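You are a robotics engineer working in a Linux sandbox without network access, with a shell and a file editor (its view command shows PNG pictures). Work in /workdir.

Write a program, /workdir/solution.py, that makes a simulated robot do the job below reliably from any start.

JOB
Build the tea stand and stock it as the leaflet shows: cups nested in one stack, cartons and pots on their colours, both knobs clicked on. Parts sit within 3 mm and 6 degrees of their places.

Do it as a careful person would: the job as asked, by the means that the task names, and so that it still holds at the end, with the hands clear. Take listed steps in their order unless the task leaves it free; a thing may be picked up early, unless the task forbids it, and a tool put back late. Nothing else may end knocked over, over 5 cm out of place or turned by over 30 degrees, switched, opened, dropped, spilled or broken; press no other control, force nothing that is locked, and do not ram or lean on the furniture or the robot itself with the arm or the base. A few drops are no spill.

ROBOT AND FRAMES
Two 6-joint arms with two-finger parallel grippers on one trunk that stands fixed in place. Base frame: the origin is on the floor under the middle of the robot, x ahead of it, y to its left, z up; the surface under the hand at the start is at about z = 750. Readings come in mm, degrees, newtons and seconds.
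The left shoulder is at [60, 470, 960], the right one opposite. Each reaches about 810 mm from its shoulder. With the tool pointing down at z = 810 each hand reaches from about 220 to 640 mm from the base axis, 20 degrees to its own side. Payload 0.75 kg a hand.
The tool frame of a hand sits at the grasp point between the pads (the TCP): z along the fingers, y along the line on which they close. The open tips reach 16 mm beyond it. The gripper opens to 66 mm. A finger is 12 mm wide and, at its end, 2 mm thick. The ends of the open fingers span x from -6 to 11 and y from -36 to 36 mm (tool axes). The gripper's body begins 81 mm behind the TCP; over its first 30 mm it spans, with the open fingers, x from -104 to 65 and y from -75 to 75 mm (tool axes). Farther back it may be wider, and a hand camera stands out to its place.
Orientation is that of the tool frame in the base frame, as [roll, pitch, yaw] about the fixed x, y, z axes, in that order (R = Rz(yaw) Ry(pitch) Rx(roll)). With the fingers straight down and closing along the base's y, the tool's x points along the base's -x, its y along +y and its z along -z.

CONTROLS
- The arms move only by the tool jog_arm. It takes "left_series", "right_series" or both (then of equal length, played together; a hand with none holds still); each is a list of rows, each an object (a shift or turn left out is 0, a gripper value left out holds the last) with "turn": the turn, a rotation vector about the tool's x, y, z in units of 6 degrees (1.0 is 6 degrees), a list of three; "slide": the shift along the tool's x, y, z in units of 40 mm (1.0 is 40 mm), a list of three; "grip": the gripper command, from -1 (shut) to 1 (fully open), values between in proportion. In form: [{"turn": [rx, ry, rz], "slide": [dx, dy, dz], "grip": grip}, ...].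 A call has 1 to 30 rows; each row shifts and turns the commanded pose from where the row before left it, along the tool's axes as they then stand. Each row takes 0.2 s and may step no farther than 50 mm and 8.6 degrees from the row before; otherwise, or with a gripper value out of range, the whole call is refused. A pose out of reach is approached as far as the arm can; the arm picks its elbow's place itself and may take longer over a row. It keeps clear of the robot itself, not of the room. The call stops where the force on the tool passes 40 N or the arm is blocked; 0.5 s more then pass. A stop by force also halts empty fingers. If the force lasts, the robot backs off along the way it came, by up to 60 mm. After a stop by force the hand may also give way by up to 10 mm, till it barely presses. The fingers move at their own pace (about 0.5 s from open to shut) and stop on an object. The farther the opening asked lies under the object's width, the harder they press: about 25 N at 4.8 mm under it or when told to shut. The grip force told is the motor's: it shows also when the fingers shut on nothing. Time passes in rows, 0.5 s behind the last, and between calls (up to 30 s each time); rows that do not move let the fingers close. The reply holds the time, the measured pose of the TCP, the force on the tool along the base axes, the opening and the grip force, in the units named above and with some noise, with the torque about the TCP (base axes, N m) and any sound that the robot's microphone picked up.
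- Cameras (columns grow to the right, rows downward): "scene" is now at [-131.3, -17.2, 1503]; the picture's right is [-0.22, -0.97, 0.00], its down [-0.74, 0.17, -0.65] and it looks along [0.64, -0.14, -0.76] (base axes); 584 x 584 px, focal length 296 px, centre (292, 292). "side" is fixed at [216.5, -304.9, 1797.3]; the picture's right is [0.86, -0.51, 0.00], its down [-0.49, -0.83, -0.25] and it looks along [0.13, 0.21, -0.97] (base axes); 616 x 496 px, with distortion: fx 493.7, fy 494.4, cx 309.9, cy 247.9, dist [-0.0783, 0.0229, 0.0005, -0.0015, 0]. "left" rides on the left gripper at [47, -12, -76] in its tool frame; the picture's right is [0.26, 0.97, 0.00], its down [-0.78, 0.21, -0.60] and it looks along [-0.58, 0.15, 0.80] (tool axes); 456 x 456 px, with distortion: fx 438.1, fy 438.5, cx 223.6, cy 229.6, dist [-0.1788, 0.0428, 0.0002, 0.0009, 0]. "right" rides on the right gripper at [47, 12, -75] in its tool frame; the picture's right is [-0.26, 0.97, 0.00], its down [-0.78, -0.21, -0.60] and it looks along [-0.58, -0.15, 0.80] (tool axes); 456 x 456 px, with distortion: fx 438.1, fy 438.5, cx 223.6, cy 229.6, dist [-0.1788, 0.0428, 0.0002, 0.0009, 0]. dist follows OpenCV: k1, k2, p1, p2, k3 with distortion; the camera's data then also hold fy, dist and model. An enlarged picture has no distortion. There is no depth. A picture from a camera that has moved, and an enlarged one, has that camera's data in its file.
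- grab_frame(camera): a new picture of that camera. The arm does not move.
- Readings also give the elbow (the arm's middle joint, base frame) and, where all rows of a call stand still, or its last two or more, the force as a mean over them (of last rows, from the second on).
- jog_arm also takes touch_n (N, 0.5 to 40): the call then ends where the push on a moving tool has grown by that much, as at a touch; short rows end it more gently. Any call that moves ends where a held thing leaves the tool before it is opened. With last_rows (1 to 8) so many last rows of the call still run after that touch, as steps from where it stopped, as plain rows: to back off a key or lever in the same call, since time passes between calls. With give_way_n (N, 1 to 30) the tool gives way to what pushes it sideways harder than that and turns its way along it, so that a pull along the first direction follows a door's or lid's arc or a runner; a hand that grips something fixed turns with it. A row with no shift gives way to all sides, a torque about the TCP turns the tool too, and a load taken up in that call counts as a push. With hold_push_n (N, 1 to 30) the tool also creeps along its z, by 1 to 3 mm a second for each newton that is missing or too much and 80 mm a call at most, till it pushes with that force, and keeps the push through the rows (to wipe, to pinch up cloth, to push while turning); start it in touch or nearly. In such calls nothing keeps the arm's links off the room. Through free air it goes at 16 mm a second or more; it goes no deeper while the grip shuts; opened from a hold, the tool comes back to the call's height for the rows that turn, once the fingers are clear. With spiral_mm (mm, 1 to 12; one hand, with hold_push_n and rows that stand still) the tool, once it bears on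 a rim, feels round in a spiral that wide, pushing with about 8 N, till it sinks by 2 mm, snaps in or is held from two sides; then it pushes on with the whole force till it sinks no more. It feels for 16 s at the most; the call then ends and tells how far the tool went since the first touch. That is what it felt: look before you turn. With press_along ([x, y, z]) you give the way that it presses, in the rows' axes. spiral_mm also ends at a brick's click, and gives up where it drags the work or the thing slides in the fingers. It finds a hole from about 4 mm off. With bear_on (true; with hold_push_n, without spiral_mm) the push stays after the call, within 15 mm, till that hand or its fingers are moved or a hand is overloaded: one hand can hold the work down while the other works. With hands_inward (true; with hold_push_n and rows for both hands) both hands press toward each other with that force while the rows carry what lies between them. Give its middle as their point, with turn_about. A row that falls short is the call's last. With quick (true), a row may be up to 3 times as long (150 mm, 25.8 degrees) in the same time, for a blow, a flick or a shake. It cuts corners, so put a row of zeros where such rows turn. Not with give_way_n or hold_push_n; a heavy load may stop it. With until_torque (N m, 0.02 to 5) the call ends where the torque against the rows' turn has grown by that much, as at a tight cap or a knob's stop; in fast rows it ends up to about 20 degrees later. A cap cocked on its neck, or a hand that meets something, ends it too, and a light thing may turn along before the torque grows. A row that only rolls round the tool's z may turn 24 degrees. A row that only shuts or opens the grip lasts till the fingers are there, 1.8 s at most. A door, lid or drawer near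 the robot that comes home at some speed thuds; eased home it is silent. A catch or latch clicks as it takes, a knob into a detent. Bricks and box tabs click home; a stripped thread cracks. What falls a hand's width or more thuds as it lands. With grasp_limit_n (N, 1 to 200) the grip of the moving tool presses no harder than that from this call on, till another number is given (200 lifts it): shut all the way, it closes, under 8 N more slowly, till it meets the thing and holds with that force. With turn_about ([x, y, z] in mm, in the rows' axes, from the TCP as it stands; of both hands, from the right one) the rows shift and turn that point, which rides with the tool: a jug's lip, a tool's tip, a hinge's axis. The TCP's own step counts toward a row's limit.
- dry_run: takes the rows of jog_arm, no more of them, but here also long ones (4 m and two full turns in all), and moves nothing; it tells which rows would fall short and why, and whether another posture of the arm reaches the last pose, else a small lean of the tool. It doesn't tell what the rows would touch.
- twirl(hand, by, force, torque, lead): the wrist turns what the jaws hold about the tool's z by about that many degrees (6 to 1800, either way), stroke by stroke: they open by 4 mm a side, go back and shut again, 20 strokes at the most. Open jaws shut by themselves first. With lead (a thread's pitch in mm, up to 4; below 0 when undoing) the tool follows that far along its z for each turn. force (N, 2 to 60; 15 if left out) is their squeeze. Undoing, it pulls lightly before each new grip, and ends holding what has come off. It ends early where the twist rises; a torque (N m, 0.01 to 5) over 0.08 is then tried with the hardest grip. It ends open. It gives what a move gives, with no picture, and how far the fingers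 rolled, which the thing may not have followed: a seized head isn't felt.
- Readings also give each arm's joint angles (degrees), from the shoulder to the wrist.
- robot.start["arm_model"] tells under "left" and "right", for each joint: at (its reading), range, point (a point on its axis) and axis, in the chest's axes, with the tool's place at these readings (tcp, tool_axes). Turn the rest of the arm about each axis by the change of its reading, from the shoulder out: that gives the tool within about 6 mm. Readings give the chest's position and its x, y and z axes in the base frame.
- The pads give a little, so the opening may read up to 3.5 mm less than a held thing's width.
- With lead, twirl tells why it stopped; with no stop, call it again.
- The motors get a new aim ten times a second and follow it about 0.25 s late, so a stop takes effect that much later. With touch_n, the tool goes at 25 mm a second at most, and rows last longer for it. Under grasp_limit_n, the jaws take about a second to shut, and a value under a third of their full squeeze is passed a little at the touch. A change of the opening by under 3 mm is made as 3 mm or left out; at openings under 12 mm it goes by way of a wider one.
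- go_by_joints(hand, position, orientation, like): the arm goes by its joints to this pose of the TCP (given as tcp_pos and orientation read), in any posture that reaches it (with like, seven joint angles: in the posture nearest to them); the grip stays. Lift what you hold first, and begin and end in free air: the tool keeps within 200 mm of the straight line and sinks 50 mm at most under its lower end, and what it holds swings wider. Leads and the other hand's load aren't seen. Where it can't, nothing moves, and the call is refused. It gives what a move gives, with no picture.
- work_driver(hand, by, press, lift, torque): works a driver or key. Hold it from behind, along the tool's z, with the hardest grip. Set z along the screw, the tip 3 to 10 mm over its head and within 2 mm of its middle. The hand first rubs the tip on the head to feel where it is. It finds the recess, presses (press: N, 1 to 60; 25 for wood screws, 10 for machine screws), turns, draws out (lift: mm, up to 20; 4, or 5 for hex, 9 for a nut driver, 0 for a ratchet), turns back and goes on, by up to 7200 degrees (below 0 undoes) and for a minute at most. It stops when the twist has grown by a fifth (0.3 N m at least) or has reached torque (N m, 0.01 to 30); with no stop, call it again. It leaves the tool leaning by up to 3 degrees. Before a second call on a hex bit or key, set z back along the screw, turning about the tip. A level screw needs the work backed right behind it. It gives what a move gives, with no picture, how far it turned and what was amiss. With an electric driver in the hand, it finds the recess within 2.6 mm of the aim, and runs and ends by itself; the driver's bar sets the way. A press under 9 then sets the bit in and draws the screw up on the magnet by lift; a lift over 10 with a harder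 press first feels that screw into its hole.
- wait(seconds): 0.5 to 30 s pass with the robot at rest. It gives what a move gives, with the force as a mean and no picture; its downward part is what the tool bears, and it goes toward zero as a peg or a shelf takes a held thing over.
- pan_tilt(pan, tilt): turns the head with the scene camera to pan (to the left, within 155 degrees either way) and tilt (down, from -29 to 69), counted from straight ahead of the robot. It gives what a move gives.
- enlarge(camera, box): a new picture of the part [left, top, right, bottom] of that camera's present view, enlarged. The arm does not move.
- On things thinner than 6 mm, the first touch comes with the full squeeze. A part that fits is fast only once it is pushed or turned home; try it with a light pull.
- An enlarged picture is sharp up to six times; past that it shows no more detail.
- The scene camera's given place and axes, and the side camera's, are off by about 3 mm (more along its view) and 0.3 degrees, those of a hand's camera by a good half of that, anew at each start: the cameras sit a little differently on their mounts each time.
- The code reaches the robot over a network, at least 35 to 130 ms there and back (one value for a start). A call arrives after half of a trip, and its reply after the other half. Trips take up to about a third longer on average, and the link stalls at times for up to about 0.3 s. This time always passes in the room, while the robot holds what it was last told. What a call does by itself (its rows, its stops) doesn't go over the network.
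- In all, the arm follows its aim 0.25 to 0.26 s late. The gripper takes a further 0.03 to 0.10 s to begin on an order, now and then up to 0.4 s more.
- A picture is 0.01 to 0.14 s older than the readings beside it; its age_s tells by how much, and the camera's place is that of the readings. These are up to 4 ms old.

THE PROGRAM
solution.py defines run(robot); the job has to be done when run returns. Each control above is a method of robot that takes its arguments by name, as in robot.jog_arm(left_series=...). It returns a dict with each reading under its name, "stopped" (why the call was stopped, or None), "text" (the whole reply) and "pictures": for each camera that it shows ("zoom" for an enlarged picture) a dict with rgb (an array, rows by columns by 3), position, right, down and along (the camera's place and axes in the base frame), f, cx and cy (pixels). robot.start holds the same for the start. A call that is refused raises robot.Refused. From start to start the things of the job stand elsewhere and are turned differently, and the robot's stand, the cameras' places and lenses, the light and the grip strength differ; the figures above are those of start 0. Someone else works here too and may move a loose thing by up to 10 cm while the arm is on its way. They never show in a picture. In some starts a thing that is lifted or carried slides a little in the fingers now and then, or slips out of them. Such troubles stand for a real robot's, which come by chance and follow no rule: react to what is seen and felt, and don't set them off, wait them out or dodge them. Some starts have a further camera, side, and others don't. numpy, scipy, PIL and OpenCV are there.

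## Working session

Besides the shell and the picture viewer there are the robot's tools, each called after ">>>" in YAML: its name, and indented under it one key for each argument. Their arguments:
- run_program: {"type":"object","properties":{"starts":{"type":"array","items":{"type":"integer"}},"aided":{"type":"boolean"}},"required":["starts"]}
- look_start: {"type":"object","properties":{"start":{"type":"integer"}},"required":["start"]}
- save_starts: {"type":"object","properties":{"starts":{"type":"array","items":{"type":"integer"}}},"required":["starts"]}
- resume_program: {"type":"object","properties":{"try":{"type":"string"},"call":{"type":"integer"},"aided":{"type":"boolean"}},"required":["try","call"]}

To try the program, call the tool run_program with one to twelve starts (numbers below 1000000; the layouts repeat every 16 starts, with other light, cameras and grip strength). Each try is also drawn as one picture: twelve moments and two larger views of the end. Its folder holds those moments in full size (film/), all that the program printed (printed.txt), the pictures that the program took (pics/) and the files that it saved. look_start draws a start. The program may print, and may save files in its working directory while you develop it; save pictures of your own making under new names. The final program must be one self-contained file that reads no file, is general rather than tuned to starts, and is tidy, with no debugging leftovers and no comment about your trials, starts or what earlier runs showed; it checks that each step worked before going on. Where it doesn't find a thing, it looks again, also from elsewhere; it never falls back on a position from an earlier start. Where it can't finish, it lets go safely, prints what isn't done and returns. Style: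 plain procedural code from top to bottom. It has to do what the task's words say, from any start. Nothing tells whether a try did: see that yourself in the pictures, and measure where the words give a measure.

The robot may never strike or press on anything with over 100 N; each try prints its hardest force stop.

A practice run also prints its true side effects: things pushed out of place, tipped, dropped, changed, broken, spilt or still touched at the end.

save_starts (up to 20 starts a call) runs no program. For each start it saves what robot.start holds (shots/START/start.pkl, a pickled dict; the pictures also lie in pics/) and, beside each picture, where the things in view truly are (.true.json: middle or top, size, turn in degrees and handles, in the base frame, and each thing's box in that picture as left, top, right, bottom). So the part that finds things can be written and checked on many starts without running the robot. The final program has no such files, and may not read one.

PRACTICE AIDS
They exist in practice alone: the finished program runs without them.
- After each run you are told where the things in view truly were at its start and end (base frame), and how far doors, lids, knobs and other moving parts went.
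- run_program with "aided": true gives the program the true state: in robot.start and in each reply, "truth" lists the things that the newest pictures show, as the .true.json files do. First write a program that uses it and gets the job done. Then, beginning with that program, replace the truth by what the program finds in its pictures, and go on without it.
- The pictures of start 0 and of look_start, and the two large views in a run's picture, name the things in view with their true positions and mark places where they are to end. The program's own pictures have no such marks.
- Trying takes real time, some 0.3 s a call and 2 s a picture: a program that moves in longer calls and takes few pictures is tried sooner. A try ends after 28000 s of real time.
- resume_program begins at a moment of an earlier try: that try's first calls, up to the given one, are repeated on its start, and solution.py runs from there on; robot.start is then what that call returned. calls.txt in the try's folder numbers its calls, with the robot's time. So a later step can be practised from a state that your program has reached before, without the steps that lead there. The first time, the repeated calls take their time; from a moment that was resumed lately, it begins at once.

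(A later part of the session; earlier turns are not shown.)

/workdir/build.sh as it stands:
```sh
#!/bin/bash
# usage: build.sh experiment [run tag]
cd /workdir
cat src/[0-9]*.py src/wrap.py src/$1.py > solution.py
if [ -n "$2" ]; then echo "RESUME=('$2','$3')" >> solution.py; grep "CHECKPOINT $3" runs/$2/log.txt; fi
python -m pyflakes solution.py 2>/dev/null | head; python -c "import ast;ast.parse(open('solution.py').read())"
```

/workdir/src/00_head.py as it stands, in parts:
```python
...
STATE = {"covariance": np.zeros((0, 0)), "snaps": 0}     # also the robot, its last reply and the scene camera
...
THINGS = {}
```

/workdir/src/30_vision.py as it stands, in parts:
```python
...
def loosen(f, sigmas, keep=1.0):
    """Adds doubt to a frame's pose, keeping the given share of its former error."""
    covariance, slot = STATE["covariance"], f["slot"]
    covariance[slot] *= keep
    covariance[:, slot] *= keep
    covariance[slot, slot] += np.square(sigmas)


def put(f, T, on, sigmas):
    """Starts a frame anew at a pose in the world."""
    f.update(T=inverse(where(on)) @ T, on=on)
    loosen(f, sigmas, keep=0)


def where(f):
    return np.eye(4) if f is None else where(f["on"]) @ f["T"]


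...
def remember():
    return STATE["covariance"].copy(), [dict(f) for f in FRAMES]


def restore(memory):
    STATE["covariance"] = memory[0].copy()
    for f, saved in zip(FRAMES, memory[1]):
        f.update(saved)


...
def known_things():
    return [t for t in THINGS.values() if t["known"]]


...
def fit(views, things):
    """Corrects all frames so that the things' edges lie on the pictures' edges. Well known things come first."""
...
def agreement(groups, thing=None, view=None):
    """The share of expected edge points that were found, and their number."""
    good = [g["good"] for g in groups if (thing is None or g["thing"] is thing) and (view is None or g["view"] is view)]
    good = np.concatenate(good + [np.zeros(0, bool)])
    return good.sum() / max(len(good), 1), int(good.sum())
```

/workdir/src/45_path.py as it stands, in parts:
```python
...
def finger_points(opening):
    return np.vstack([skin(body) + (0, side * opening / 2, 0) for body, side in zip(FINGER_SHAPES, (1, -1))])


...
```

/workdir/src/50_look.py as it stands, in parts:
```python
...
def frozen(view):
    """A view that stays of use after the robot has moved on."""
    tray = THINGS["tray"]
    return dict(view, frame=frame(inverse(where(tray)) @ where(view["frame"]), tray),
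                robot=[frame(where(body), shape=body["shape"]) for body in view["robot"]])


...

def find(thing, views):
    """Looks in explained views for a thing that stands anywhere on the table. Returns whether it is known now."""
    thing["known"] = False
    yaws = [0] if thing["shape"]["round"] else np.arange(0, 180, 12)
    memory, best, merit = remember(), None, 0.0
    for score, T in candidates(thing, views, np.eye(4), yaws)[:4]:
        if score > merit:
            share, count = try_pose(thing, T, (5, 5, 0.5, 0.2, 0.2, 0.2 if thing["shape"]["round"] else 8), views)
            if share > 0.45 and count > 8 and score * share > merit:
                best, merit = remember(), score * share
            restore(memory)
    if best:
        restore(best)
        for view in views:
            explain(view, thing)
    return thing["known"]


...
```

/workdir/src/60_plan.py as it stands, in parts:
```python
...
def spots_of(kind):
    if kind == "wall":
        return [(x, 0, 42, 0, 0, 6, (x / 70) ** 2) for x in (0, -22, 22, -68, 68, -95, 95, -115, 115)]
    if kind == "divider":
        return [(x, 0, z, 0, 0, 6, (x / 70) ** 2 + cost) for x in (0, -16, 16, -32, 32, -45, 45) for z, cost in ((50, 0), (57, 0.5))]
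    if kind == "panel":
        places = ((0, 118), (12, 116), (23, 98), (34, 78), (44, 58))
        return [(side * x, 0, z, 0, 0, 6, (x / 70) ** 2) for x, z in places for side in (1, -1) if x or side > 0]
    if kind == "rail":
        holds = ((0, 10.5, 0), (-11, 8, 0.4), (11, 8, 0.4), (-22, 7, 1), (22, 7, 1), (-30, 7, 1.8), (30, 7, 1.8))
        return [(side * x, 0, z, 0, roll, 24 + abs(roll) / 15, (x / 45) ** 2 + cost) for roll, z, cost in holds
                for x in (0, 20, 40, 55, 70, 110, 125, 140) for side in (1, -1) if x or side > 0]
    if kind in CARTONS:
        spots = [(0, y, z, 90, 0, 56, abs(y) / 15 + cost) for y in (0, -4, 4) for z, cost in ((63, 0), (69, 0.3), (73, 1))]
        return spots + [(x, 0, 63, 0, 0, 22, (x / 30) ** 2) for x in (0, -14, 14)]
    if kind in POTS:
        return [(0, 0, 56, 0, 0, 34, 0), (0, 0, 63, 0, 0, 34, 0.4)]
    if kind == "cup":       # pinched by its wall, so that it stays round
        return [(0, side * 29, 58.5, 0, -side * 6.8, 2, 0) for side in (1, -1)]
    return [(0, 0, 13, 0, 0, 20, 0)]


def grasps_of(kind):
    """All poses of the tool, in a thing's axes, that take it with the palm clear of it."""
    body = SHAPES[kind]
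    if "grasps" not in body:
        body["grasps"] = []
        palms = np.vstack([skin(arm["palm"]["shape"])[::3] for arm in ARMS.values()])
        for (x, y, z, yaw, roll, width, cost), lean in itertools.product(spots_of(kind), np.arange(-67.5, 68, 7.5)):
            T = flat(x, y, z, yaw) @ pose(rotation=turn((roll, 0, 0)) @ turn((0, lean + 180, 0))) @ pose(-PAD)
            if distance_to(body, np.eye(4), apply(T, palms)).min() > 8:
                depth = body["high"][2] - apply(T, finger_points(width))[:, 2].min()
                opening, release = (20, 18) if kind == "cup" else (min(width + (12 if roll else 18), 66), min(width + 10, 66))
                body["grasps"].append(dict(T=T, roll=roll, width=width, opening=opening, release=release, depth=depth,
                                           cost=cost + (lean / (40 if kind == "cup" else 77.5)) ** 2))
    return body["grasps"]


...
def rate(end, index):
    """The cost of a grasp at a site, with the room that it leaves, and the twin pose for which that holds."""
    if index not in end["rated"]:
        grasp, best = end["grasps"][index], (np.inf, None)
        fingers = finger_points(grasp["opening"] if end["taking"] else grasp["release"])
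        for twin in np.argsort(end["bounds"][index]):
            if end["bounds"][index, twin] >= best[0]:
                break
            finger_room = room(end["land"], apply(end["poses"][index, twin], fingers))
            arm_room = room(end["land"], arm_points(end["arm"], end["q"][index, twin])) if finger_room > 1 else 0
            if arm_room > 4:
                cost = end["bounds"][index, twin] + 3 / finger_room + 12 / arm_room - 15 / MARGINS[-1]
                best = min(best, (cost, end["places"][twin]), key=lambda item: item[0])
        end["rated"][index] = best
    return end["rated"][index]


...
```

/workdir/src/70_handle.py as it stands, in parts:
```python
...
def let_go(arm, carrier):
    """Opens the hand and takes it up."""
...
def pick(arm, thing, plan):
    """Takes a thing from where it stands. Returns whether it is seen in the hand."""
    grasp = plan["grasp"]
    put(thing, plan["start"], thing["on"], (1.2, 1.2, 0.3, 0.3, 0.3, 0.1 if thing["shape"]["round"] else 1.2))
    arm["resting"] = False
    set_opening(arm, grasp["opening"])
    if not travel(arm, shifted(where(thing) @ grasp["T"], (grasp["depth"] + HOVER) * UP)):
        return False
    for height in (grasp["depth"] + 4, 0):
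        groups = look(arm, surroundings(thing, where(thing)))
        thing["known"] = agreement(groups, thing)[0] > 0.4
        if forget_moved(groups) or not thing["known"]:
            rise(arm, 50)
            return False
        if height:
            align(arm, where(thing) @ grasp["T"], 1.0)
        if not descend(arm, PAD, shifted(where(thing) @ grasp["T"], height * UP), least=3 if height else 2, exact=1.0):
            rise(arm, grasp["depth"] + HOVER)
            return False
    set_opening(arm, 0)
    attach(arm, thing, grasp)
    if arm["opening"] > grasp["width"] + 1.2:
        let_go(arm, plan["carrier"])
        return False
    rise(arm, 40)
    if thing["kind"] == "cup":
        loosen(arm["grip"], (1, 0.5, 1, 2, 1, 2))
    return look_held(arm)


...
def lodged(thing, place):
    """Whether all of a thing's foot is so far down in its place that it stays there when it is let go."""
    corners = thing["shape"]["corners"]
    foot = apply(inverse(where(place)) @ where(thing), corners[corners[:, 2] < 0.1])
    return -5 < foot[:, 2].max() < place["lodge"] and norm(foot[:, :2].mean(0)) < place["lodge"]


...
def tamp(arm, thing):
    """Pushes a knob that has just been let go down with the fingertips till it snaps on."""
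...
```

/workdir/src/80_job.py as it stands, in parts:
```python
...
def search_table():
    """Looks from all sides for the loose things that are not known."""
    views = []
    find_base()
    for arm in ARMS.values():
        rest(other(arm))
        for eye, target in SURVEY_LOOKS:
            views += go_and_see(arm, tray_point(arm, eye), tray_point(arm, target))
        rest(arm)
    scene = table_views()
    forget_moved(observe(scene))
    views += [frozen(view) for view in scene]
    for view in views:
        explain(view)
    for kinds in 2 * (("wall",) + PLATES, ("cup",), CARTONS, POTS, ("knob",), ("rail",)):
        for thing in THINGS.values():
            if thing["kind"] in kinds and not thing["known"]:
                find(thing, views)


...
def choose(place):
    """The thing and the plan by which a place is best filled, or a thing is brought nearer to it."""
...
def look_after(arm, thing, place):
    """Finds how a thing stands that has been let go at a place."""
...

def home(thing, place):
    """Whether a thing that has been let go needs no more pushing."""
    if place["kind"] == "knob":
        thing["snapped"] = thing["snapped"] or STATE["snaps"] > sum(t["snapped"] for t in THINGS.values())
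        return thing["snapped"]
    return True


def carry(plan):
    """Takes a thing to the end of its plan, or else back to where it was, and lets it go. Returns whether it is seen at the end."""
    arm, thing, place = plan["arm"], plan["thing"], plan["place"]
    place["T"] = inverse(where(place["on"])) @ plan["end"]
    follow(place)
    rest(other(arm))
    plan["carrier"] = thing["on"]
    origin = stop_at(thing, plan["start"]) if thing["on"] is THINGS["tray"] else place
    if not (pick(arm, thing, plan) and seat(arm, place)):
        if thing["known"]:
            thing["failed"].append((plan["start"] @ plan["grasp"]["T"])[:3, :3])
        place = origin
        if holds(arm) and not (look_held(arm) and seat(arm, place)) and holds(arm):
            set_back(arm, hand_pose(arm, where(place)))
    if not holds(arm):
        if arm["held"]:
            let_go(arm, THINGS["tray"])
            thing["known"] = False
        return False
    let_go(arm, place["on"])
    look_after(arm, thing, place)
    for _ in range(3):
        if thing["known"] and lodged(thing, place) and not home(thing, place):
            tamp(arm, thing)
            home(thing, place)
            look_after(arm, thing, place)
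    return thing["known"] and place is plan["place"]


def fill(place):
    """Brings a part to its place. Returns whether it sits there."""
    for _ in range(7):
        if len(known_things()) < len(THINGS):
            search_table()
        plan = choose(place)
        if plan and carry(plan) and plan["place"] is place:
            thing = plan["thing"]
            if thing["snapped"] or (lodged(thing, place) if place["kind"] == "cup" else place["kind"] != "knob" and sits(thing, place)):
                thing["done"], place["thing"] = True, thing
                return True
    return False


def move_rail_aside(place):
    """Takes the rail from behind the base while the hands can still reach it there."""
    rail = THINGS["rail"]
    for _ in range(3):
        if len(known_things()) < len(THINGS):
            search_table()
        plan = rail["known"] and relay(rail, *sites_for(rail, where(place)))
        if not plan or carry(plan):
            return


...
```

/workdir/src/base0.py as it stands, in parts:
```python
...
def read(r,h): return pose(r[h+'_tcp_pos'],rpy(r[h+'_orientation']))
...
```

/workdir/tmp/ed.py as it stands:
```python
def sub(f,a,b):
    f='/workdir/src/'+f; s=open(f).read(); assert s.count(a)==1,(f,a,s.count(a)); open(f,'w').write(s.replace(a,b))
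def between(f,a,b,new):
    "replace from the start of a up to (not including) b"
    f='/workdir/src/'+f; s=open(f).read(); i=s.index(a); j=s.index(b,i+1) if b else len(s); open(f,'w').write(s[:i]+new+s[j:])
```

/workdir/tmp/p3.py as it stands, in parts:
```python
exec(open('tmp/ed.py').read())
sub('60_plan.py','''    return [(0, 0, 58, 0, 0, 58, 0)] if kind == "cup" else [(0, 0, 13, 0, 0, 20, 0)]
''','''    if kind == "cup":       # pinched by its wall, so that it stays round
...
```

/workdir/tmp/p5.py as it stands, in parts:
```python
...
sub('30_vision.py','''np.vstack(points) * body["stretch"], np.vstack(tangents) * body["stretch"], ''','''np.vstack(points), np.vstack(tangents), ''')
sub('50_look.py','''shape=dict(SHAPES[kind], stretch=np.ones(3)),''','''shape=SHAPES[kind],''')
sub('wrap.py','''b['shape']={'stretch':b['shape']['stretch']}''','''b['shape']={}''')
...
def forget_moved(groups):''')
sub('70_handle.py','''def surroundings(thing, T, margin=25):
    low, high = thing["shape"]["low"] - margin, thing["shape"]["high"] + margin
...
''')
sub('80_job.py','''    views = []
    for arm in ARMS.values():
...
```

```bash
cd /workdir; cat src/30_vision.py; cat tmp/ed.py
```

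```text
# ---------------------------------------------------------------- cameras

def project(picture, X):
    """Pixels of points that are given in the camera's axes."""
    x, y = X[:, 0] / X[:, 2], X[:, 1] / X[:, 2]
    if "dist" in picture:
        k1, k2, p1, p2, k3 = picture["dist"]
        r2 = np.minimum(x * x + y * y, 1.5)
        gain = 1 + r2 * (k1 + r2 * (k2 + r2 * k3))
        x, y = x * gain + 2 * p1 * x * y + p2 * (r2 + 2 * x * x), y * gain + p1 * (r2 + 2 * y * y) + 2 * p2 * x * y
    return np.c_[picture["f"] * x + picture["cx"], picture.get("fy", picture["f"]) * y + picture["cy"]]


def sight(picture, pixels):
    """Unit rays through pixels, in the camera's axes."""
    focal = np.array([picture["f"], picture.get("fy", picture["f"])])
    rays = np.c_[(pixels - (picture["cx"], picture["cy"])) / focal, np.ones(len(pixels))]
    for _ in range(6 if "dist" in picture else 0):
        rays[:, :2] += (pixels - project(picture, rays)) / focal
    return unit(rays)


def stated_pose(picture):
    return pose(picture["position"], nearest_rotation([picture["right"], picture["down"], picture["along"]]))


def in_picture(picture, pixels, border=0):
    height, width = picture["rgb"].shape[:2]
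    return np.all((pixels > border) & (pixels < (width - border, height - border)), axis=-1)


def read_pixels(image, pixels):
    where = np.ascontiguousarray(pixels - 0.5, np.float32)
    return cv2.remap(image, where, None, cv2.INTER_LINEAR, borderMode=cv2.BORDER_REPLICATE)


# ---------------------------------------------------------------- what is believed about poses
# A frame is a dict with a pose "T", given in the frame that it rides "on" or in the world. All estimated frames
# share one covariance, in which each has a slot of six numbers. A thing is a frame with a "shape".

def frame(T, on=None, sigmas=None, **more):
    f = dict(T=np.array(T, float), on=on, slot=None, **more)
    if sigmas is not None:
        size = len(STATE["covariance"])
        STATE["covariance"] = np.pad(STATE["covariance"], (0, 6))
        f.update(slot=np.arange(size, size + 6), gear=np.eye(6), total=np.zeros(6))
        FRAMES.append(f)
        loosen(f, sigmas)
    return f


def loosen(f, sigmas, keep=1.0):
    """Adds doubt to a frame's pose, keeping the given share of its former error."""
    covariance, slot = STATE["covariance"], f["slot"]
    covariance[slot] *= keep
    covariance[:, slot] *= keep
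    covariance[slot, slot] += np.square(sigmas)


def put(f, T, on, sigmas):
    """Starts a frame anew at a pose in the world."""
    f.update(T=inverse(where(on)) @ T, on=on)
    loosen(f, sigmas, keep=0)


def where(f):
    return np.eye(4) if f is None else where(f["on"]) @ f["T"]


def carriers(f):
    """The estimated frames whose poses move this one, by their slots."""
    found = {} if f["on"] is None else carriers(f["on"])
    return found if f["slot"] is None else {**found, f["slot"][0]: f}


def nudge(change):
    for f in FRAMES:
        f["T"] = f["T"] @ step(f["gear"] @ change[f["slot"]])
        f["total"] = f["total"] + change[f["slot"]]


def remember():
    return STATE["covariance"].copy(), [dict(f) for f in FRAMES]


def restore(memory):
    STATE["covariance"] = memory[0].copy()
    for f, saved in zip(FRAMES, memory[1]):
        f.update(saved)


def motion(f, against, P):
    """How points of a frame move against another, in world axes, with the slots that matter."""
    mine, others = carriers(f), carriers(against)
    slots, columns = [], []
    for key in sorted(set(mine) ^ set(others)):
        carrier, sign = (mine[key], 1) if key in mine else (others[key], -1)
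        F = where(carrier)
        spin = np.radians(np.cross(F[:3, :3].T[None], (P - F[:3, 3])[:, None])).transpose(0, 2, 1)
        columns.append(sign * np.concatenate([np.broadcast_to(F[:3, :3], spin.shape), spin], axis=2) @ carrier["gear"])
        slots.append(carrier["slot"])
    return np.concatenate(columns, axis=2), np.concatenate(slots)


def doubt_of(thing, against):
    """The standard error of a thing's corners against another frame."""
    J, slots = motion(thing, against, apply(where(thing), [thing["shape"]["low"], thing["shape"]["high"]]))
    return np.sqrt(np.einsum("nij,jk,nik->", J, STATE["covariance"][np.ix_(slots, slots)], J) / 2)


# ---------------------------------------------------------------- fitting shapes to the edges in pictures
# A view is a picture with the "frame" of its camera and the bodies of the "robot" at that time.
# A group holds the edge points of one thing in one view.

def outline_points(body, eye):
    """Edge points of a body, with the lines along which its round faces turn away from the eye."""
    points, tangents, edges = [body["points"]], [body["tangents"]], [body["edges"]]
    for solid in body["solids"]:
        if solid["cone"] and solid["colour"] is not None:
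            x, y, radius, slope = solid["cone"]
            z = np.arange(-solid["offsets"][0] + 1, solid["offsets"][1] - 0.9, EDGE_STEP)
            cosine = (radius + slope * eye[2]) / max(np.hypot(eye[0] - x, eye[1] - y), 1e-6)
            for side in (-1, 1) if abs(cosine) < 0.95 and len(z) else ():
                a = np.arctan2(eye[1] - y, eye[0] - x) + side * np.arccos(cosine)
                points.append(np.c_[x + (radius + slope * z) * np.cos(a), y + (radius + slope * z) * np.sin(a), z])
                tangents.append(np.tile(unit([slope * np.cos(a), slope * np.sin(a), 1]), (len(z), 1)))
                edges.append(np.full(len(z), ROUND_EDGE + len(edges)))
    return np.vstack(points), np.vstack(tangents), np.concatenate(edges)


def known_things():
    return [t for t in THINGS.values() if t["known"]]


def expected_edges(view, things, spacing=5.0):
    """For each thing, the edge points that this view should show, and the change of colour across each."""
    C, bodies = where(view["frame"]), known_things() + view["robot"]
    found = []
    for thing in things:
        M = inverse(C) @ where(thing)
        points, tangents, edges = outline_points(thing["shape"], inverse(M)[:3, 3])
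        X = apply(M, points)
        X[:, 2] = np.maximum(X[:, 2], 1e-3)
        pixels = project(view, X)
        along = project(view, X + 0.1 * tangents @ M[:3, :3].T) - pixels
        pitch = norm(along, axis=1) * 10 * EDGE_STEP
        run = np.floor(np.cumsum(np.minimum(pitch / spacing, 1)))
        keep = in_picture(view, pixels, 5) & (X[:, 2] > 15) & (np.diff(run, prepend=0) > 0)
        keep &= pitch > 0.25 * EDGE_STEP * view["f"] / X[:, 2]
        if keep.any():
            found.append(dict(view=view, thing=thing, points=points[keep], edges=edges[keep], pixels=pixels[keep],
                              across=unit(along[keep])[:, ::-1] * (1, -1), range=norm(X[keep], axis=1)))
    if not found:
        return []
    pixels, across, reach, edges = (np.concatenate([g[key] for g in found]) for key in ("pixels", "across", "range", "edges"))
    aside = np.maximum(0.4, 0.15 * view["f"] / reach)[:, None] * across
    probes = np.vstack([pixels + k * aside + k * (2.2 * across if abs(k) > 1 else 0) / 2 for k in (-1, 1, -2, 2)])
    depth, owner, colour = cast([(b["shape"], where(b)) for b in bodies], C[:3, 3], sight(view, probes) @ C[:3, :3].T)
    depth, owner, colour = depth.reshape(4, -1), owner.reshape(4, -1), colour.reshape(4, -1, 3)
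    index = np.concatenate([np.full(len(g["points"]), [b is g["thing"] for b in bodies].index(True)) for g in found])
    slack = 1.0 + 3 * norm(aside, axis=1) * reach / view["f"]
    slack = np.where(edges >= ROUND_EDGE, slack + 6, slack)
    real = ((owner[:2] == index) & (abs(depth[:2] - reach) < slack)).any(0) & (depth[:2] > reach - slack - 5).all(0)
    change = colour[1] - colour[0]
    with np.errstate(invalid="ignore"):
        size = norm(change, axis=1)
        real &= (size > 0.25) & (norm(colour[2] - colour[0], axis=1) + norm(colour[3] - colour[1], axis=1) < 0.6 * size)
    start = 0
    for group in found:
        part = slice(start, start + len(group["points"]))
        start = part.stop
        group["change"] = change[part] - SHADE * change[part].mean(1, keepdims=True)
        for key in ("points", "edges", "pixels", "across", "range", "change"):
            group[key] = group[key][real[part]]
    return [g for g in found if len(g["points"])]


def locate(group):
    """Sets the pixels of a group's points, and returns how they move with the numbers in its slots."""
    view = group["view"]
    C = where(view["frame"])
    P = apply(where(group["thing"]), group["points"])
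    X = (P - C[:3, 3]) @ C[:3, :3]
    group["pixels"] = project(view, X)
    slope = np.stack([project(view, X + 0.01 * axis) - group["pixels"] for axis in C[:3, :3]], axis=2) * 100
    J, group["slots"] = motion(group["thing"], view["frame"], P)
    return slope @ J


def side_by_side(groups, blocks):
    """One matrix of the groups' blocks, with a column for each slot that any of them has."""
    slots = np.unique(np.concatenate([g["slots"] for g in groups]))
    rows = [np.zeros(block.shape[:-1] + slots.shape) for block in blocks]
    for row, group, block in zip(rows, groups, blocks):
        row[..., np.searchsorted(slots, group["slots"])] = block
    return np.concatenate(rows), slots


def edge_strength(group, pixels, reach, width=1.0):
    """The picture's change of colour of the expected kind, at whole steps of width pixels across each edge point."""
    view, across = group["view"], group["across"]
    if width not in view.setdefault("smooth", {}):
        view["smooth"][width] = cv2.GaussianBlur(view["rgb"].astype(np.float32), (0, 0), 0.7 * width)
    line = pixels[:, None] + width * np.arange(-reach - 1, reach + 2)[None, :, None] * across[:, None]
    along = (across[:, ::-1] * (1, -1))[:, None]
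    profile = sum(read_pixels(view["smooth"][width], line + k * along) for k in (-1.5, 0, 1.5)) / 3
    weights = unit(group["change"]) / (profile.mean(1) + DARK)
    return np.einsum("nsc,nc->ns", profile[:, 2:] - profile[:, :-2], weights) / 2


def find_edges(group, pixels, reach, doubt):
    """For each edge point, how far across it the picture's edge lies, and how clear that edge is (0 to 1)."""
    strength = edge_strength(group, pixels, reach + 1)
    middle, offsets = strength[:, 1:-1], np.arange(-reach, reach + 1)
    peak = (middle >= strength[:, :-2]) & (middle > strength[:, 2:])
    clear = np.clip(middle / (0.03 + 0.08 * norm(group["change"], axis=1))[:, None], 0, 1.5) * peak
    best = (clear * np.exp(-0.5 * (offsets / doubt) ** 2)).argmax(1)
    rows = np.arange(len(best))
    before, at, after = (strength[rows, best + k] for k in range(3))
    fine = np.clip((before - after) / np.minimum(2 * (before - 2 * at + after), -1e-9), -0.5, 0.5)
    return offsets[best] + fine, np.clip((clear[rows, best] - 0.3) / 0.6, 0, 1)


def refine(groups, prior, drift, schedule):
    """Robust least squares on the edges. The drift is the change since the prior. Returns the new covariance."""
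    for doubt in schedule:
        blocks, weights, scales = [], [], []
        for group in groups:
            blocks.append(np.einsum("ni,nij->nj", group["across"], locate(group)))
            miss, clear = find_edges(group, group["pixels"], int(2 * doubt + 1), doubt)
            blur = np.hypot(0.3, group["thing"]["play"] * group["view"]["f"] / group["range"])
            crowd = np.bincount(group["edges"])[group["edges"]]
            group.update(miss=miss, good=(clear > 0.3) & (abs(miss) < 0.5 + 2 * blur))
            weights.append(clear / blur ** 2 / (1 + crowd / 5))
            scales.append(np.hypot(0.5 * doubt, blur))
        J, slots = side_by_side(groups, blocks)
        miss, weight, scale = (np.concatenate(a) for a in ([g["miss"] for g in groups], weights, scales))
        stiffness = np.linalg.inv(prior[np.ix_(slots, slots)])
        change = np.zeros(len(slots))
        for _ in range(4):
            w = weight / (1 + ((miss - J @ change) / scale) ** 2) ** 2
            H = (J.T * w) @ J + stiffness
            change = np.linalg.solve(H, J.T @ (w * miss) - stiffness @ drift[slots])
        gain = prior[:, slots] @ stiffness
        total = gain @ (drift[slots] + change)
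        nudge(total - drift)
        drift[:] = total
    covariance = prior - gain @ (prior[slots] - np.linalg.solve(H, gain.T))
    return (covariance + covariance.T) / 2


def search(groups, covariance, drift, rounds=4, count=480):
    """Moves the frames to where the edges agree best, among poses drawn from the covariance, if these differ much."""
    some = slice(None, None, max(1, sum(len(g["points"]) for g in groups) // 260))
    J, slots = side_by_side(groups, [locate(g)[some] for g in groups])
    root = np.linalg.cholesky(covariance[np.ix_(slots, slots)] + 1e-9 * np.eye(len(slots)))
    J = J @ root
    sizes, axes = np.linalg.eigh(np.einsum("nij,nik->jk", J, J) / len(J))
    sizes, axes = np.sqrt(np.maximum(sizes[-6:], 1e-9)), axes[:, -6:]
    if norm(sizes) < 1.5:
        return False
    J = np.split(J @ axes, np.cumsum([len(g["points"][some]) for g in groups])[:-1])
    random = np.random.default_rng(0)
    leaders, jitter = np.zeros((1, 6)), np.ones(6)
    for width in np.geomspace(np.clip(norm(sizes) / 4, 1.5, 7), 1.2, rounds):
        trials = np.repeat(leaders, count // len(leaders), axis=0)
        trials = np.vstack([leaders, trials + random.normal(size=trials.shape) * jitter])
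        score = -0.004 * sum(len(slope) for slope in J) * (trials ** 2).sum(1)
        for group, slope in zip(groups, J):
            moved = group["pixels"][some] + np.einsum("nij,hj->hni", slope, trials)
            gradient = read_pixels(gradients(group["view"], width), moved)
            wanted = (group["across"][some, :, None] * unit(group["change"][some])[:, None]).reshape(-1, 6)
            wanted = wanted / (0.08 + 0.15 * norm(group["change"][some], axis=1, keepdims=True))
            score += np.tanh(np.einsum("hnc,nc->hn", gradient, wanted.astype(np.float32))).sum(1)
        leaders = trials[np.argsort(-score)[:8]]
        jitter = np.minimum(0.6, 0.6 * width / sizes)
    change = covariance[:, slots] @ np.linalg.solve(root.T, axes @ leaders[0])
    nudge(change)
    drift += change
    return True


def gradients(view, width):
    width = round(width * 2) / 2
    if width not in view.setdefault("gradients", {}):
        smooth = cv2.GaussianBlur(np.log(view["rgb"].astype(np.float32) + DARK), (0, 0), width)
        view["gradients"][width] = np.dstack([cv2.Sobel(smooth, -1, *d, scale=width / 8) for d in ((1, 0), (0, 1))])
    return view["gradients"][width]


def fit(views, things):
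    """Corrects all frames so that the things' edges lie on the pictures' edges. Well known things come first."""
    prior = covariance = STATE["covariance"]
    drift = np.zeros(len(prior))
    groups = [g for view in views for g in expected_edges(view, things)]
    steady = [t for t in things if t is THINGS["tray"] or t["slot"] is not None and doubt_of(t, THINGS["tray"]) < 2.5]
    stages = [[g for g in groups if g["view"] is view and any(g["thing"] is t for t in steady)] for view in views]
    stages += [[g for g in groups if g["thing"] is thing] for thing in things if not any(thing is t for t in steady)]
    done = []
    for stage in stages:
        done += stage
        if stage and (search(stage, covariance, drift) or len(done) == len(stage)):
            covariance = refine(done, prior, drift, (2.5, 1.5))
    groups = [g for view in views for g in expected_edges(view, things)]
    if groups:
        STATE["covariance"] = refine(groups, prior, drift, (2.0, 1.3, 1.0, 0.8))
    return groups


def agreement(groups, thing=None, view=None):
    """The share of expected edge points that were found, and their number."""
    good = [g["good"] for g in groups if (thing is None or g["thing"] is thing) and (view is None or g["view"] is view)]
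    good = np.concatenate(good + [np.zeros(0, bool)])
    return good.sum() / max(len(good), 1), int(good.sum())


def sub(f,a,b):
    f='/workdir/src/'+f; s=open(f).read(); assert s.count(a)==1,(f,a,s.count(a)); open(f,'w').write(s.replace(a,b))
def between(f,a,b,new):
    "replace from the start of a up to (not including) b"
    f='/workdir/src/'+f; s=open(f).read(); i=s.index(a); j=s.index(b,i+1) if b else len(s); open(f,'w').write(s[:i]+new+s[j:])
```

```bash
cd /workdir; cp -r src src_old6; cat > tmp/p6.py <<'EOF'
exec(open('/workdir/tmp/ed.py').read())
sub('60_plan.py','''    return [(0, 0, 13, 0, 0, 20, 0)]
''','''    return [(0, 0, 13, 0, 0, 20, 0), (0, 0, 15, 0, 0, 20, 0.6)]
''')
sub('60_plan.py','''                opening, release = (20, 18) if kind == "cup" else (min(width + (12 if roll else 18), 66), min(width + 10, 66))
                body["grasps"].append(dict(T=T, roll=roll, width=width, opening=opening, release=release, depth=depth,
                                           cost=cost + (lean / (40 if kind == "cup" else 77.5)) ** 2))
''','''                if kind == "cup":
                    sizes = dict(opening=20, release=18, widest=6.5, cost=cost + (lean / 40) ** 2 + max(abs(lean) - 45, 0) / 10)
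                else:
                    sizes = dict(opening=min(width + (12 if roll else 18), 66), release=min(width + 10, 66), widest=width + 1.2,
                                 cost=cost + (lean / 77.5) ** 2)
                body["grasps"].append(dict(sizes, T=T, roll=roll, width=width, depth=depth))
''')
sub('60_plan.py','''        fingers = finger_points(grasp["opening"] if end["taking"] else grasp["release"])
''','''        widest = grasp["opening"] if end["taking"] else grasp["release"]
        fingers = np.vstack([finger_points(opening) for opening in np.linspace(grasp["width"], widest, 3)])
''')
sub('70_handle.py','''    if arm["opening"] > grasp["width"] + 1.2:''','''    if arm["opening"] > grasp["widest"]:''')
sub('50_look.py','''def find(thing, views):
''','''def find_again(thing, views):
    """Looks for a lost thing where it was last believed to be."""
    memory = remember()
    loosen(thing, (2, 2, 1, 1, 1, 2))
    thing["known"] = True
    share, count = agreement(fit(views, [thing]), thing)
    if share < 0.55 or count < 25:
        restore(memory)


def find(thing, views):
''')
sub('80_job.py','''    views += [frozen(view) for view in scene]
''','''    views += [frozen(view) for view in scene]
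    for thing in THINGS.values():
        if not thing["known"] and thing["T"][:3, 3].any():
            find_again(thing, views)
''')
sub('80_job.py','''            let_go(arm, THINGS["tray"])
            thing["known"] = False
        return False
''','''            let_go(arm, THINGS["tray"])
            put(thing, where(place), place["on"], np.ones(6))
            thing["known"] = False
        return False
''')
between('80_job.py','def home(','def carry(','''def clicked(thing):
    """Whether a knob that has been let go was heard to snap on."""
    thing["snapped"] = thing["snapped"] or STATE["snaps"] > sum(t["snapped"] for t in THINGS.values())
    return thing["snapped"]


''')
sub('80_job.py','''    for _ in range(3):
        if thing["known"] and lodged(thing, place) and not home(thing, place):
            tamp(arm, thing)
            home(thing, place)
            look_after(arm, thing, place)
''','''    for _ in range(3 if place["kind"] == "knob" else 0):
        if not clicked(thing) and thing["known"] and lodged(thing, place):
            tamp(arm, thing)
            clicked(thing)
            look_after(arm, thing, place)
''')
between('80_job.py','def fill(','def move_rail_aside(','''def filled(place):
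    """Whether a part is seen to be in this place for good, which is then noted."""
    for thing in known_things():
        if thing["kind"] == place["kind"] and thing["on"] is THINGS["base"] and not thing["done"]:
            if thing["snapped"] if thing["kind"] == "knob" else (lodged if thing["kind"] == "cup" else sits)(thing, place):
                thing["done"], place["thing"] = True, thing
                return True
    return False


def fill(place):
    """Brings a part to its place. Returns whether it sits there."""
    for _ in range(7):
        if len(known_things()) < len(THINGS):
            search_table()
            if filled(place):
                return True
        plan = choose(place)
        if plan and carry(plan) and filled(place):
            return True
    return False


''')
EOF
python tmp/p6.py; cat tmp/t_plan.py | head -50
```

```text
exec(open('/workdir/dev.py').read())
import json
def world(k):
    start=pickle.load(open('shots/%d/start.pkl'%k,'rb'))
    STATE.clear(); STATE['covariance']=np.zeros((0,0)); STATE['clicks']=0; FRAMES.clear(); ARMS.clear(); THINGS.clear()
    for h in ('left','right'): set_up_arm(start,h)
    note_reply(start); set_up_things(); STATE['floor']=TABLE_Z
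    d=json.load(open(glob.glob('shots/%d/pics/*scene.true.json'%k)[0]))['things']
    rail=[x for x in d if 'rail' in x['name']][0]
    tray=flat(*rail['centre'][:2],755,rail['yaw'])@pose((0,-103,0)); THINGS['tray'].update(T=tray,known=True)
    def st(n,T): THINGS[n].update(T=inverse(tray)@T,known=True)
    for n,_,h in PARTS:
        if h is not None: st(n,tray@h)
    b=[x for x in d if 'base' in x['name']][0]; st('base',flat(*b['centre'][:2],755,b['yaw']))
    for i,x in enumerate([x for x in d if 'cup' in x['name']]): st('cup %d'%(i+1),flat(*(np.array(x['centre'])-[0,0,31])))
    for n,x in zip(CARTONS,[x for x in d if 'carton' in x['name']]): st(n+' carton',flat(*(np.array(x['centre'])-[0,0,39]),x['yaw']+90))
    for n,p in (('white pot',(277,-138.5)),('black pot',(215.8,-148.8)),('knob 1',(-195.8,71)),('knob 2',(-236,110))):
        T=tray@flat(*p,0)
        if height_over(relief(),apply(T,skin(THINGS[n]['shape'])))[0]>-1: st(n,T)
def desc(p):
    G=p['grasp']['T']; z=G[:3,2]
    return '%s%.1f@%s/%d'%(p['arm']['name'][0],p['cost'],','.join('%d'%round(v) for v in apply(G,PAD)[[0,2]]),np.degrees(np.arccos(-z[2])).round())
def play(p):
    th=p['thing']; th['T']=inverse(where(th['on']))@p['end']
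    return ('R'+desc(p)+str(th['T'][:2,3].round().astype(int)) if p['place']['on'] is THINGS['tray'] else desc(p))
if __name__=='__main__':
  for k in map(int,sys.argv[1:]):
    world(k); t0=time.process_time(); out=[]; places=leaflet()
    rail=THINGS['rail']; p=relay(rail,*sites_for(rail,where(places[-3]))); out.append('park:'+(play(p) if p else 'NONE'))
    for place in places:
        txt=place['kind'][:4]+':'
        if not any(t['kind']==place['kind'] and not t['done'] for t in known_things()): continue
        for _ in range(3):
            p=choose(place)
            if p is None: txt+='NONE'; break
            txt+=play(p)
            if p['place'] is place: p['thing']['done']=True; break
        out.append(txt)
    print(k,round(time.process_time()-t0),' '.join(out),flush=True)
```

```bash
cd /workdir; export OMP_NUM_THREADS=1 OPENBLAS_NUM_THREADS=1; sed -i "s/STATE\['clicks'\]=0/STATE['snaps']=0/" tmp/t_plan.py; (python tmp/t_plan.py 0 1 2 3 4 5 6 7 > tmp/pl_a.txt 2>&1 &  python tmp/t_plan.py 8 9 10 11 12 13 14 15 > tmp/pl_b.txt 2>&1; wait); cat tmp/pl_a.txt tmp/pl_b.txt | cut -c1-620
```

```text
0 14 park:Rr4.5@0,10/22[495 -40] wall:r0.0@0,42/0 wall:r0.2@0,42/0 divi:r1.8@16,57/22 divi:r5.3@-45,57/15 gree:r1.6@0,69/30 red:r0.9@0,69/8 yell:r1.1@0,69/8 whit:r0.6@0,56/0 blac:r0.3@0,56/8 cup:r0.3@0,58/16 cup:r1.0@0,58/23 cup:l1.2@0,58/31 cup:l1.2@0,58/31 cup:l1.2@0,58/31 pane:r1.7@-34,78/23 pane:r0.0@0,118/0 rail:r0.8@0,10/0 knob:Rl4.3@0,13/30[ -45 -120]r0.9@0,13/0 knob:l2.0@0,15/30
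1 9 park:Rr18.0@-110,7/31[450 120] wall:r7.1@-68,42/45 wall:r0.5@0,42/30 divi:Rr4.2@-45,50/23[-110 -146]r1.4@0,50/52 divi:r4.0@-32,57/30 gree:Rr5.3@0,63/15[  45 -120]r3.1@0,69/60 red:r2.3@0,69/52 yell:r4.8@0,73/45 whit:r0.8@0,56/22 blac:r0.5@0,56/23 cup:l0.4@0,58/23 cup:l1.2@0,58/31 cup:l1.2@0,58/31 cup:l1.2@0,58/31 cup:l1.2@0,58/31 pane:Rr3.2@-12,116/30[-110 -146]l0.8@34,78/30 pane:r0.1@-12,116/15 rail:r3.9@55,10/38 knob:Rl4.7@0,13/38[   0 -120]r1.0@0,13/15
2 11 park:Rr4.8@0,10/30[450 -40] wall:r0.1@0,42/8 wall:r0.2@0,42/0 divi:r2.2@-16,57/23 divi:r3.9@-45,57/23 gree:r1.0@0,69/8 red:r0.9@0,69/0 yell:r1.0@0,69/0 whit:r0.4@0,56/8 blac:r0.3@0,56/15 cup:r0.3@0,58/16 cup:r1.2@0,58/23 cup:l1.2@0,58/31 cup:l1.3@0,58/31 cup:l1.4@0,58/31 pane:r1.6@-34,78/23 pane:r0.0@0,118/0 rail:r0.8@0,10/0 knob:Rl4.4@0,13/30[ -45 -120]r0.9@0,13/0
3 8 park:Rl7.8@40,8/32[-450  -40] wall:l0.5@-22,42/23 wall:l0.2@0,42/8 divi:Rr3.2@-45,50/15[-110 -146]l0.1@0,50/15 divi:r3.4@-45,57/23 gree:r1.8@0,69/38 red:r1.8@0,69/30 yell:r2.9@0,69/30 whit:r0.6@0,56/15 blac:r0.3@0,56/8 cup:l0.0@0,58/7 cup:l0.4@0,58/7 cup:l0.4@0,58/7 cup:l0.4@0,58/7 cup:l0.5@0,58/7 pane:Rr2.9@-12,116/30[-110 -146]l0.6@-12,116/0 pane:r0.0@0,118/8 rail:l1.5@0,10/30 knob:l2.2@0,13/52
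4 11 park:Rl12.6@70,7/37[-450  120] wall:l2.8@-95,42/30 wall:l0.3@-22,42/23 divi:Rr3.6@-32,57/30[-110 -146]l0.3@0,50/30 divi:r4.0@-32,57/30 gree:Rr5.5@-14,63/8[  45 -120]l3.1@0,73/38 red:Rr4.3@0,63/0[540  80]r2.3@0,69/52 yell:Rr5.7@0,63/0[ 495 -160]r3.7@0,73/45 whit:r0.8@0,56/30 blac:r0.5@0,56/23 cup:l0.0@0,58/7 cup:l0.5@0,58/7 cup:l0.5@0,58/7 cup:l0.6@0,58/10 cup:l0.6@0,58/10 pane:Rr3.2@-12,116/30[ 110 -146]l0.8@-34,78/38 pane:r0.1@0,118/23 rail:l2.7@40,10/38 knob:Rl4.4@0,13/23[  45 -120]r1.0@0,13/15 knob:l1.4@0,13/23
5 8 park:Rr6.3@20,8/19[495 -40] wall:r0.2@0,42/15 wall:r0.2@0,42/0 divi:r2.0@16,57/22 divi:r3.6@-45,57/23 gree:r1.9@0,69/22 red:r1.0@0,69/15 yell:r1.4@0,69/8 whit:r0.6@0,56/0 blac:r0.3@0,56/15 cup:r0.7@0,58/23 cup:r1.4@0,58/31 cup:l1.5@0,58/38 cup:l1.6@0,58/38 cup:l1.7@0,58/38 pane:r3.8@-34,78/30 pane:r0.0@0,118/0 rail:r1.3@0,11/15 knob:Rl4.9@0,13/38[ -45 -120]r0.9@0,13/0
6 10 park:Rr6.8@-20,7/31[495  40] wall:r0.4@-22,42/23 wall:l0.7@-22,42/23 divi:r1.9@-16,57/30 divi:r4.6@-32,57/30 gree:r1.2@0,69/30 red:r1.1@0,69/22 yell:r1.3@0,69/15 whit:r0.6@0,56/0 blac:r0.3@0,56/8 cup:l0.0@0,58/7 cup:l0.5@0,58/7 cup:l0.5@0,58/7 cup:l0.5@0,58/7 cup:l0.6@0,58/10 pane:Rr3.2@-12,116/30[-110 -146]l0.8@34,78/30 pane:r0.0@0,118/0 rail:r1.4@0,10/22 knob:Rl4.2@0,13/15[ -45 -120]r1.0@0,13/0 knob:l1.1@0,13/15
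7 9 park:Rr7.0@-20,7/31[495   0] wall:r0.4@-22,42/23 wall:r0.2@0,42/8 divi:r1.9@-16,50/30 divi:r3.4@-45,57/23 gree:r1.6@0,69/30 red:r1.1@0,69/22 yell:r1.6@0,69/15 whit:r0.4@0,56/8 blac:r0.3@0,56/15 cup:l0.0@0,58/7 cup:l0.4@0,58/7 cup:l0.5@0,58/7 cup:l0.5@0,58/7 cup:l0.6@0,58/10 pane:Rr3.0@-12,116/30[-110 -146]l0.6@0,118/15 pane:r0.0@0,118/0 rail:r1.5@0,10/30 knob:Rl4.2@0,13/15[ -45 -120]r1.1@0,13/0
8 10 park:Rl6.5@40,10/38[-495  -40] wall:l0.2@-22,42/15 wall:l0.2@0,42/0 divi:Rr2.8@-45,50/23[-110 -146]l0.0@0,50/0 divi:r3.4@-45,57/23 gree:r4.1@0,69/45 red:r1.2@0,69/38 yell:r2.1@0,73/30 whit:r0.6@0,56/23 blac:r0.3@0,56/15 cup:l0.0@0,58/7 cup:l0.4@0,58/7 cup:l0.4@0,58/7 cup:l0.4@0,58/7 cup:l0.4@0,58/7 pane:Rr3.2@-12,116/30[-110 -146]l0.7@0,118/0 pane:r0.1@0,118/15 rail:l1.4@0,10/22 knob:l1.7@0,13/45
9 7 park:Rl7.0@-20,7/31[-495    0] wall:l0.4@-22,42/23 wall:l0.2@0,42/8 divi:Rr3.5@32,50/15[ 110 -146]l0.1@0,50/15 divi:r4.0@-32,57/30 gree:r4.9@0,69/52 red:r1.5@0,69/45 yell:r2.8@0,69/38 whit:r0.6@0,56/23 blac:r0.3@0,56/15 cup:l0.0@0,58/7 cup:l0.5@0,58/7 cup:l0.4@0,58/7 cup:l0.5@0,58/7 cup:l0.4@0,58/7 pane:Rr3.1@-12,116/30[ 110 -146]l0.7@-12,116/23 pane:r0.1@0,118/15 rail:l1.5@0,10/30 knob:l2.2@0,13/52
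10 9 park:Rr7.5@40,7/26[450 -40] wall:r0.8@-22,42/38 wall:r0.1@0,42/8 divi:r1.8@-16,50/30 divi:r4.7@-32,57/30 gree:r3.3@0,69/30 red:Rr3.2@0,63/15[ 540 -160]r1.1@0,69/30 yell:r1.6@0,69/23 whit:r0.6@0,56/15 blac:r0.4@0,56/15 cup:l0.6@0,58/23 cup:l1.2@0,58/31 cup:l1.2@0,58/31 cup:l1.3@0,58/31 cup:l1.3@0,58/31 pane:r2.6@34,78/68 pane:r0.0@0,118/8 rail:r1.6@0,10/30 knob:Rl4.6@0,13/38[ -45 -120]r1.0@0,13/0 knob:l2.1@0,15/38
11 8 park:Rl6.8@0,7/31[-495    0] wall:l0.3@-22,42/23 wall:l0.2@0,42/0 divi:Rr3.4@-45,50/15[110 -93]l0.3@0,50/23 divi:r4.1@-32,57/30 gree:r5.6@0,69/60 red:r2.1@0,69/52 yell:r4.2@0,73/38 whit:r0.8@0,56/23 blac:r0.5@0,56/23 cup:l0.0@0,58/7 cup:l0.4@0,58/7 cup:l0.4@0,58/7 cup:l0.4@0,58/7 cup:l0.4@0,58/7 pane:Rr3.2@-12,116/30[ 110 -146]l0.7@-12,116/30 pane:r0.1@0,118/23 rail:l1.4@0,10/22 knob:l1.7@0,13/45
12 11 park:Rr10.6@-55,7/31[450 120] wall:r1.6@-68,42/30 wall:r0.3@0,42/15 divi:r2.6@-32,57/30 divi:r4.2@-32,57/30 yell:r2.4@0,69/38 red:r1.5@0,69/38 gree:r2.7@0,69/30 blac:r1.6@0,63/45 whit:Rr5.5@0,56/0[   0 -120]l3.5@0,63/45 cup:r2.1@0,58/45 cup:Rl2.5@0,58/7[ -45 -120]r0.5@0,58/7 cup:Rl2.5@0,58/7[ -45 -120]r0.5@0,58/7 cup:Rl2.5@0,58/7[ -45 -120]r0.5@0,58/7 cup:Rl2.5@0,58/7[ -45 -120]r0.5@0,58/7 pane:Rr2.7@-12,116/30[-110 -146]l0.3@0,118/30 pane:r0.7@-23,98/23 rail:r2.3@20,10/38 knob:Rl4.4@0,13/30[ -45 -120]r1.1@0,13/15 knob:l1.5@0,13/30
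13 8 park:Rr10.9@-70,7/31[450 120] wall:r2.3@-68,42/30 wall:r0.3@0,42/23 divi:r4.5@-16,57/45 divi:r4.1@-32,57/30 gree:Rr4.5@14,63/15[495   0]r2.0@0,69/45 red:r1.5@0,69/45 yell:r2.7@0,73/30 whit:r0.7@0,56/23 blac:r0.4@0,56/15 cup:l0.1@0,58/16 cup:l0.7@0,58/16 cup:l0.8@0,58/16 cup:l0.9@0,58/16 cup:l0.9@0,58/23 pane:Rr3.2@-12,116/30[-110 -146]l0.8@-12,116/30 pane:r0.1@0,118/15 rail:r2.5@20,10/38 knob:Rl4.5@0,13/38[   0 -120]r1.0@0,13/15 knob:l1.7@0,13/23
14 10 park:Rr5.1@20,10/30[495 -40] wall:r0.1@0,42/8 wall:r0.2@0,42/0 divi:r2.1@-16,57/23 divi:r3.7@-45,57/23 gree:r1.6@0,69/30 red:r0.8@0,69/8 yell:r1.0@0,69/0 whit:r0.6@0,56/0 blac:r0.3@0,56/15 cup:l0.1@0,58/10 cup:l0.7@0,58/16 cup:l0.7@0,58/16 cup:l0.7@0,58/16 cup:l0.9@0,58/16 pane:r1.8@34,78/60 pane:r0.0@0,118/0 rail:r1.1@0,10/7 knob:Rl4.2@0,13/23[ -45 -120]r0.9@0,13/0
15 19 park:Rl11.9@70,7/31[-495  -40] wall:l1.8@-68,42/38 wall:l0.2@0,42/23 divi:Rr3.1@-45,50/23[-110 -146]l0.2@0,50/23 divi:r4.3@-32,57/30 gree:r5.8@0,73/45 red:r1.7@0,69/45 yell:r3.4@0,69/38 whit:r0.7@0,56/23 blac:r0.4@0,56/15 cup:l0.0@0,58/7 cup:l0.4@0,58/7 cup:l0.4@0,58/7 cup:l0.5@0,58/7 cup:l0.5@0,58/7 pane:Rr3.2@-12,116/30[ 110 -146]l0.7@-12,116/30 pane:r0.1@-12,116/15 rail:l3.4@0,10/45 knob:Rl4.3@0,13/23[  45 -120]r1.0@0,13/15
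```

```bash
cd /workdir; ./build.sh e8; df -h /workdir | tail -1
```

```text
/dev/vda        252G   11G   71G  14% /
```

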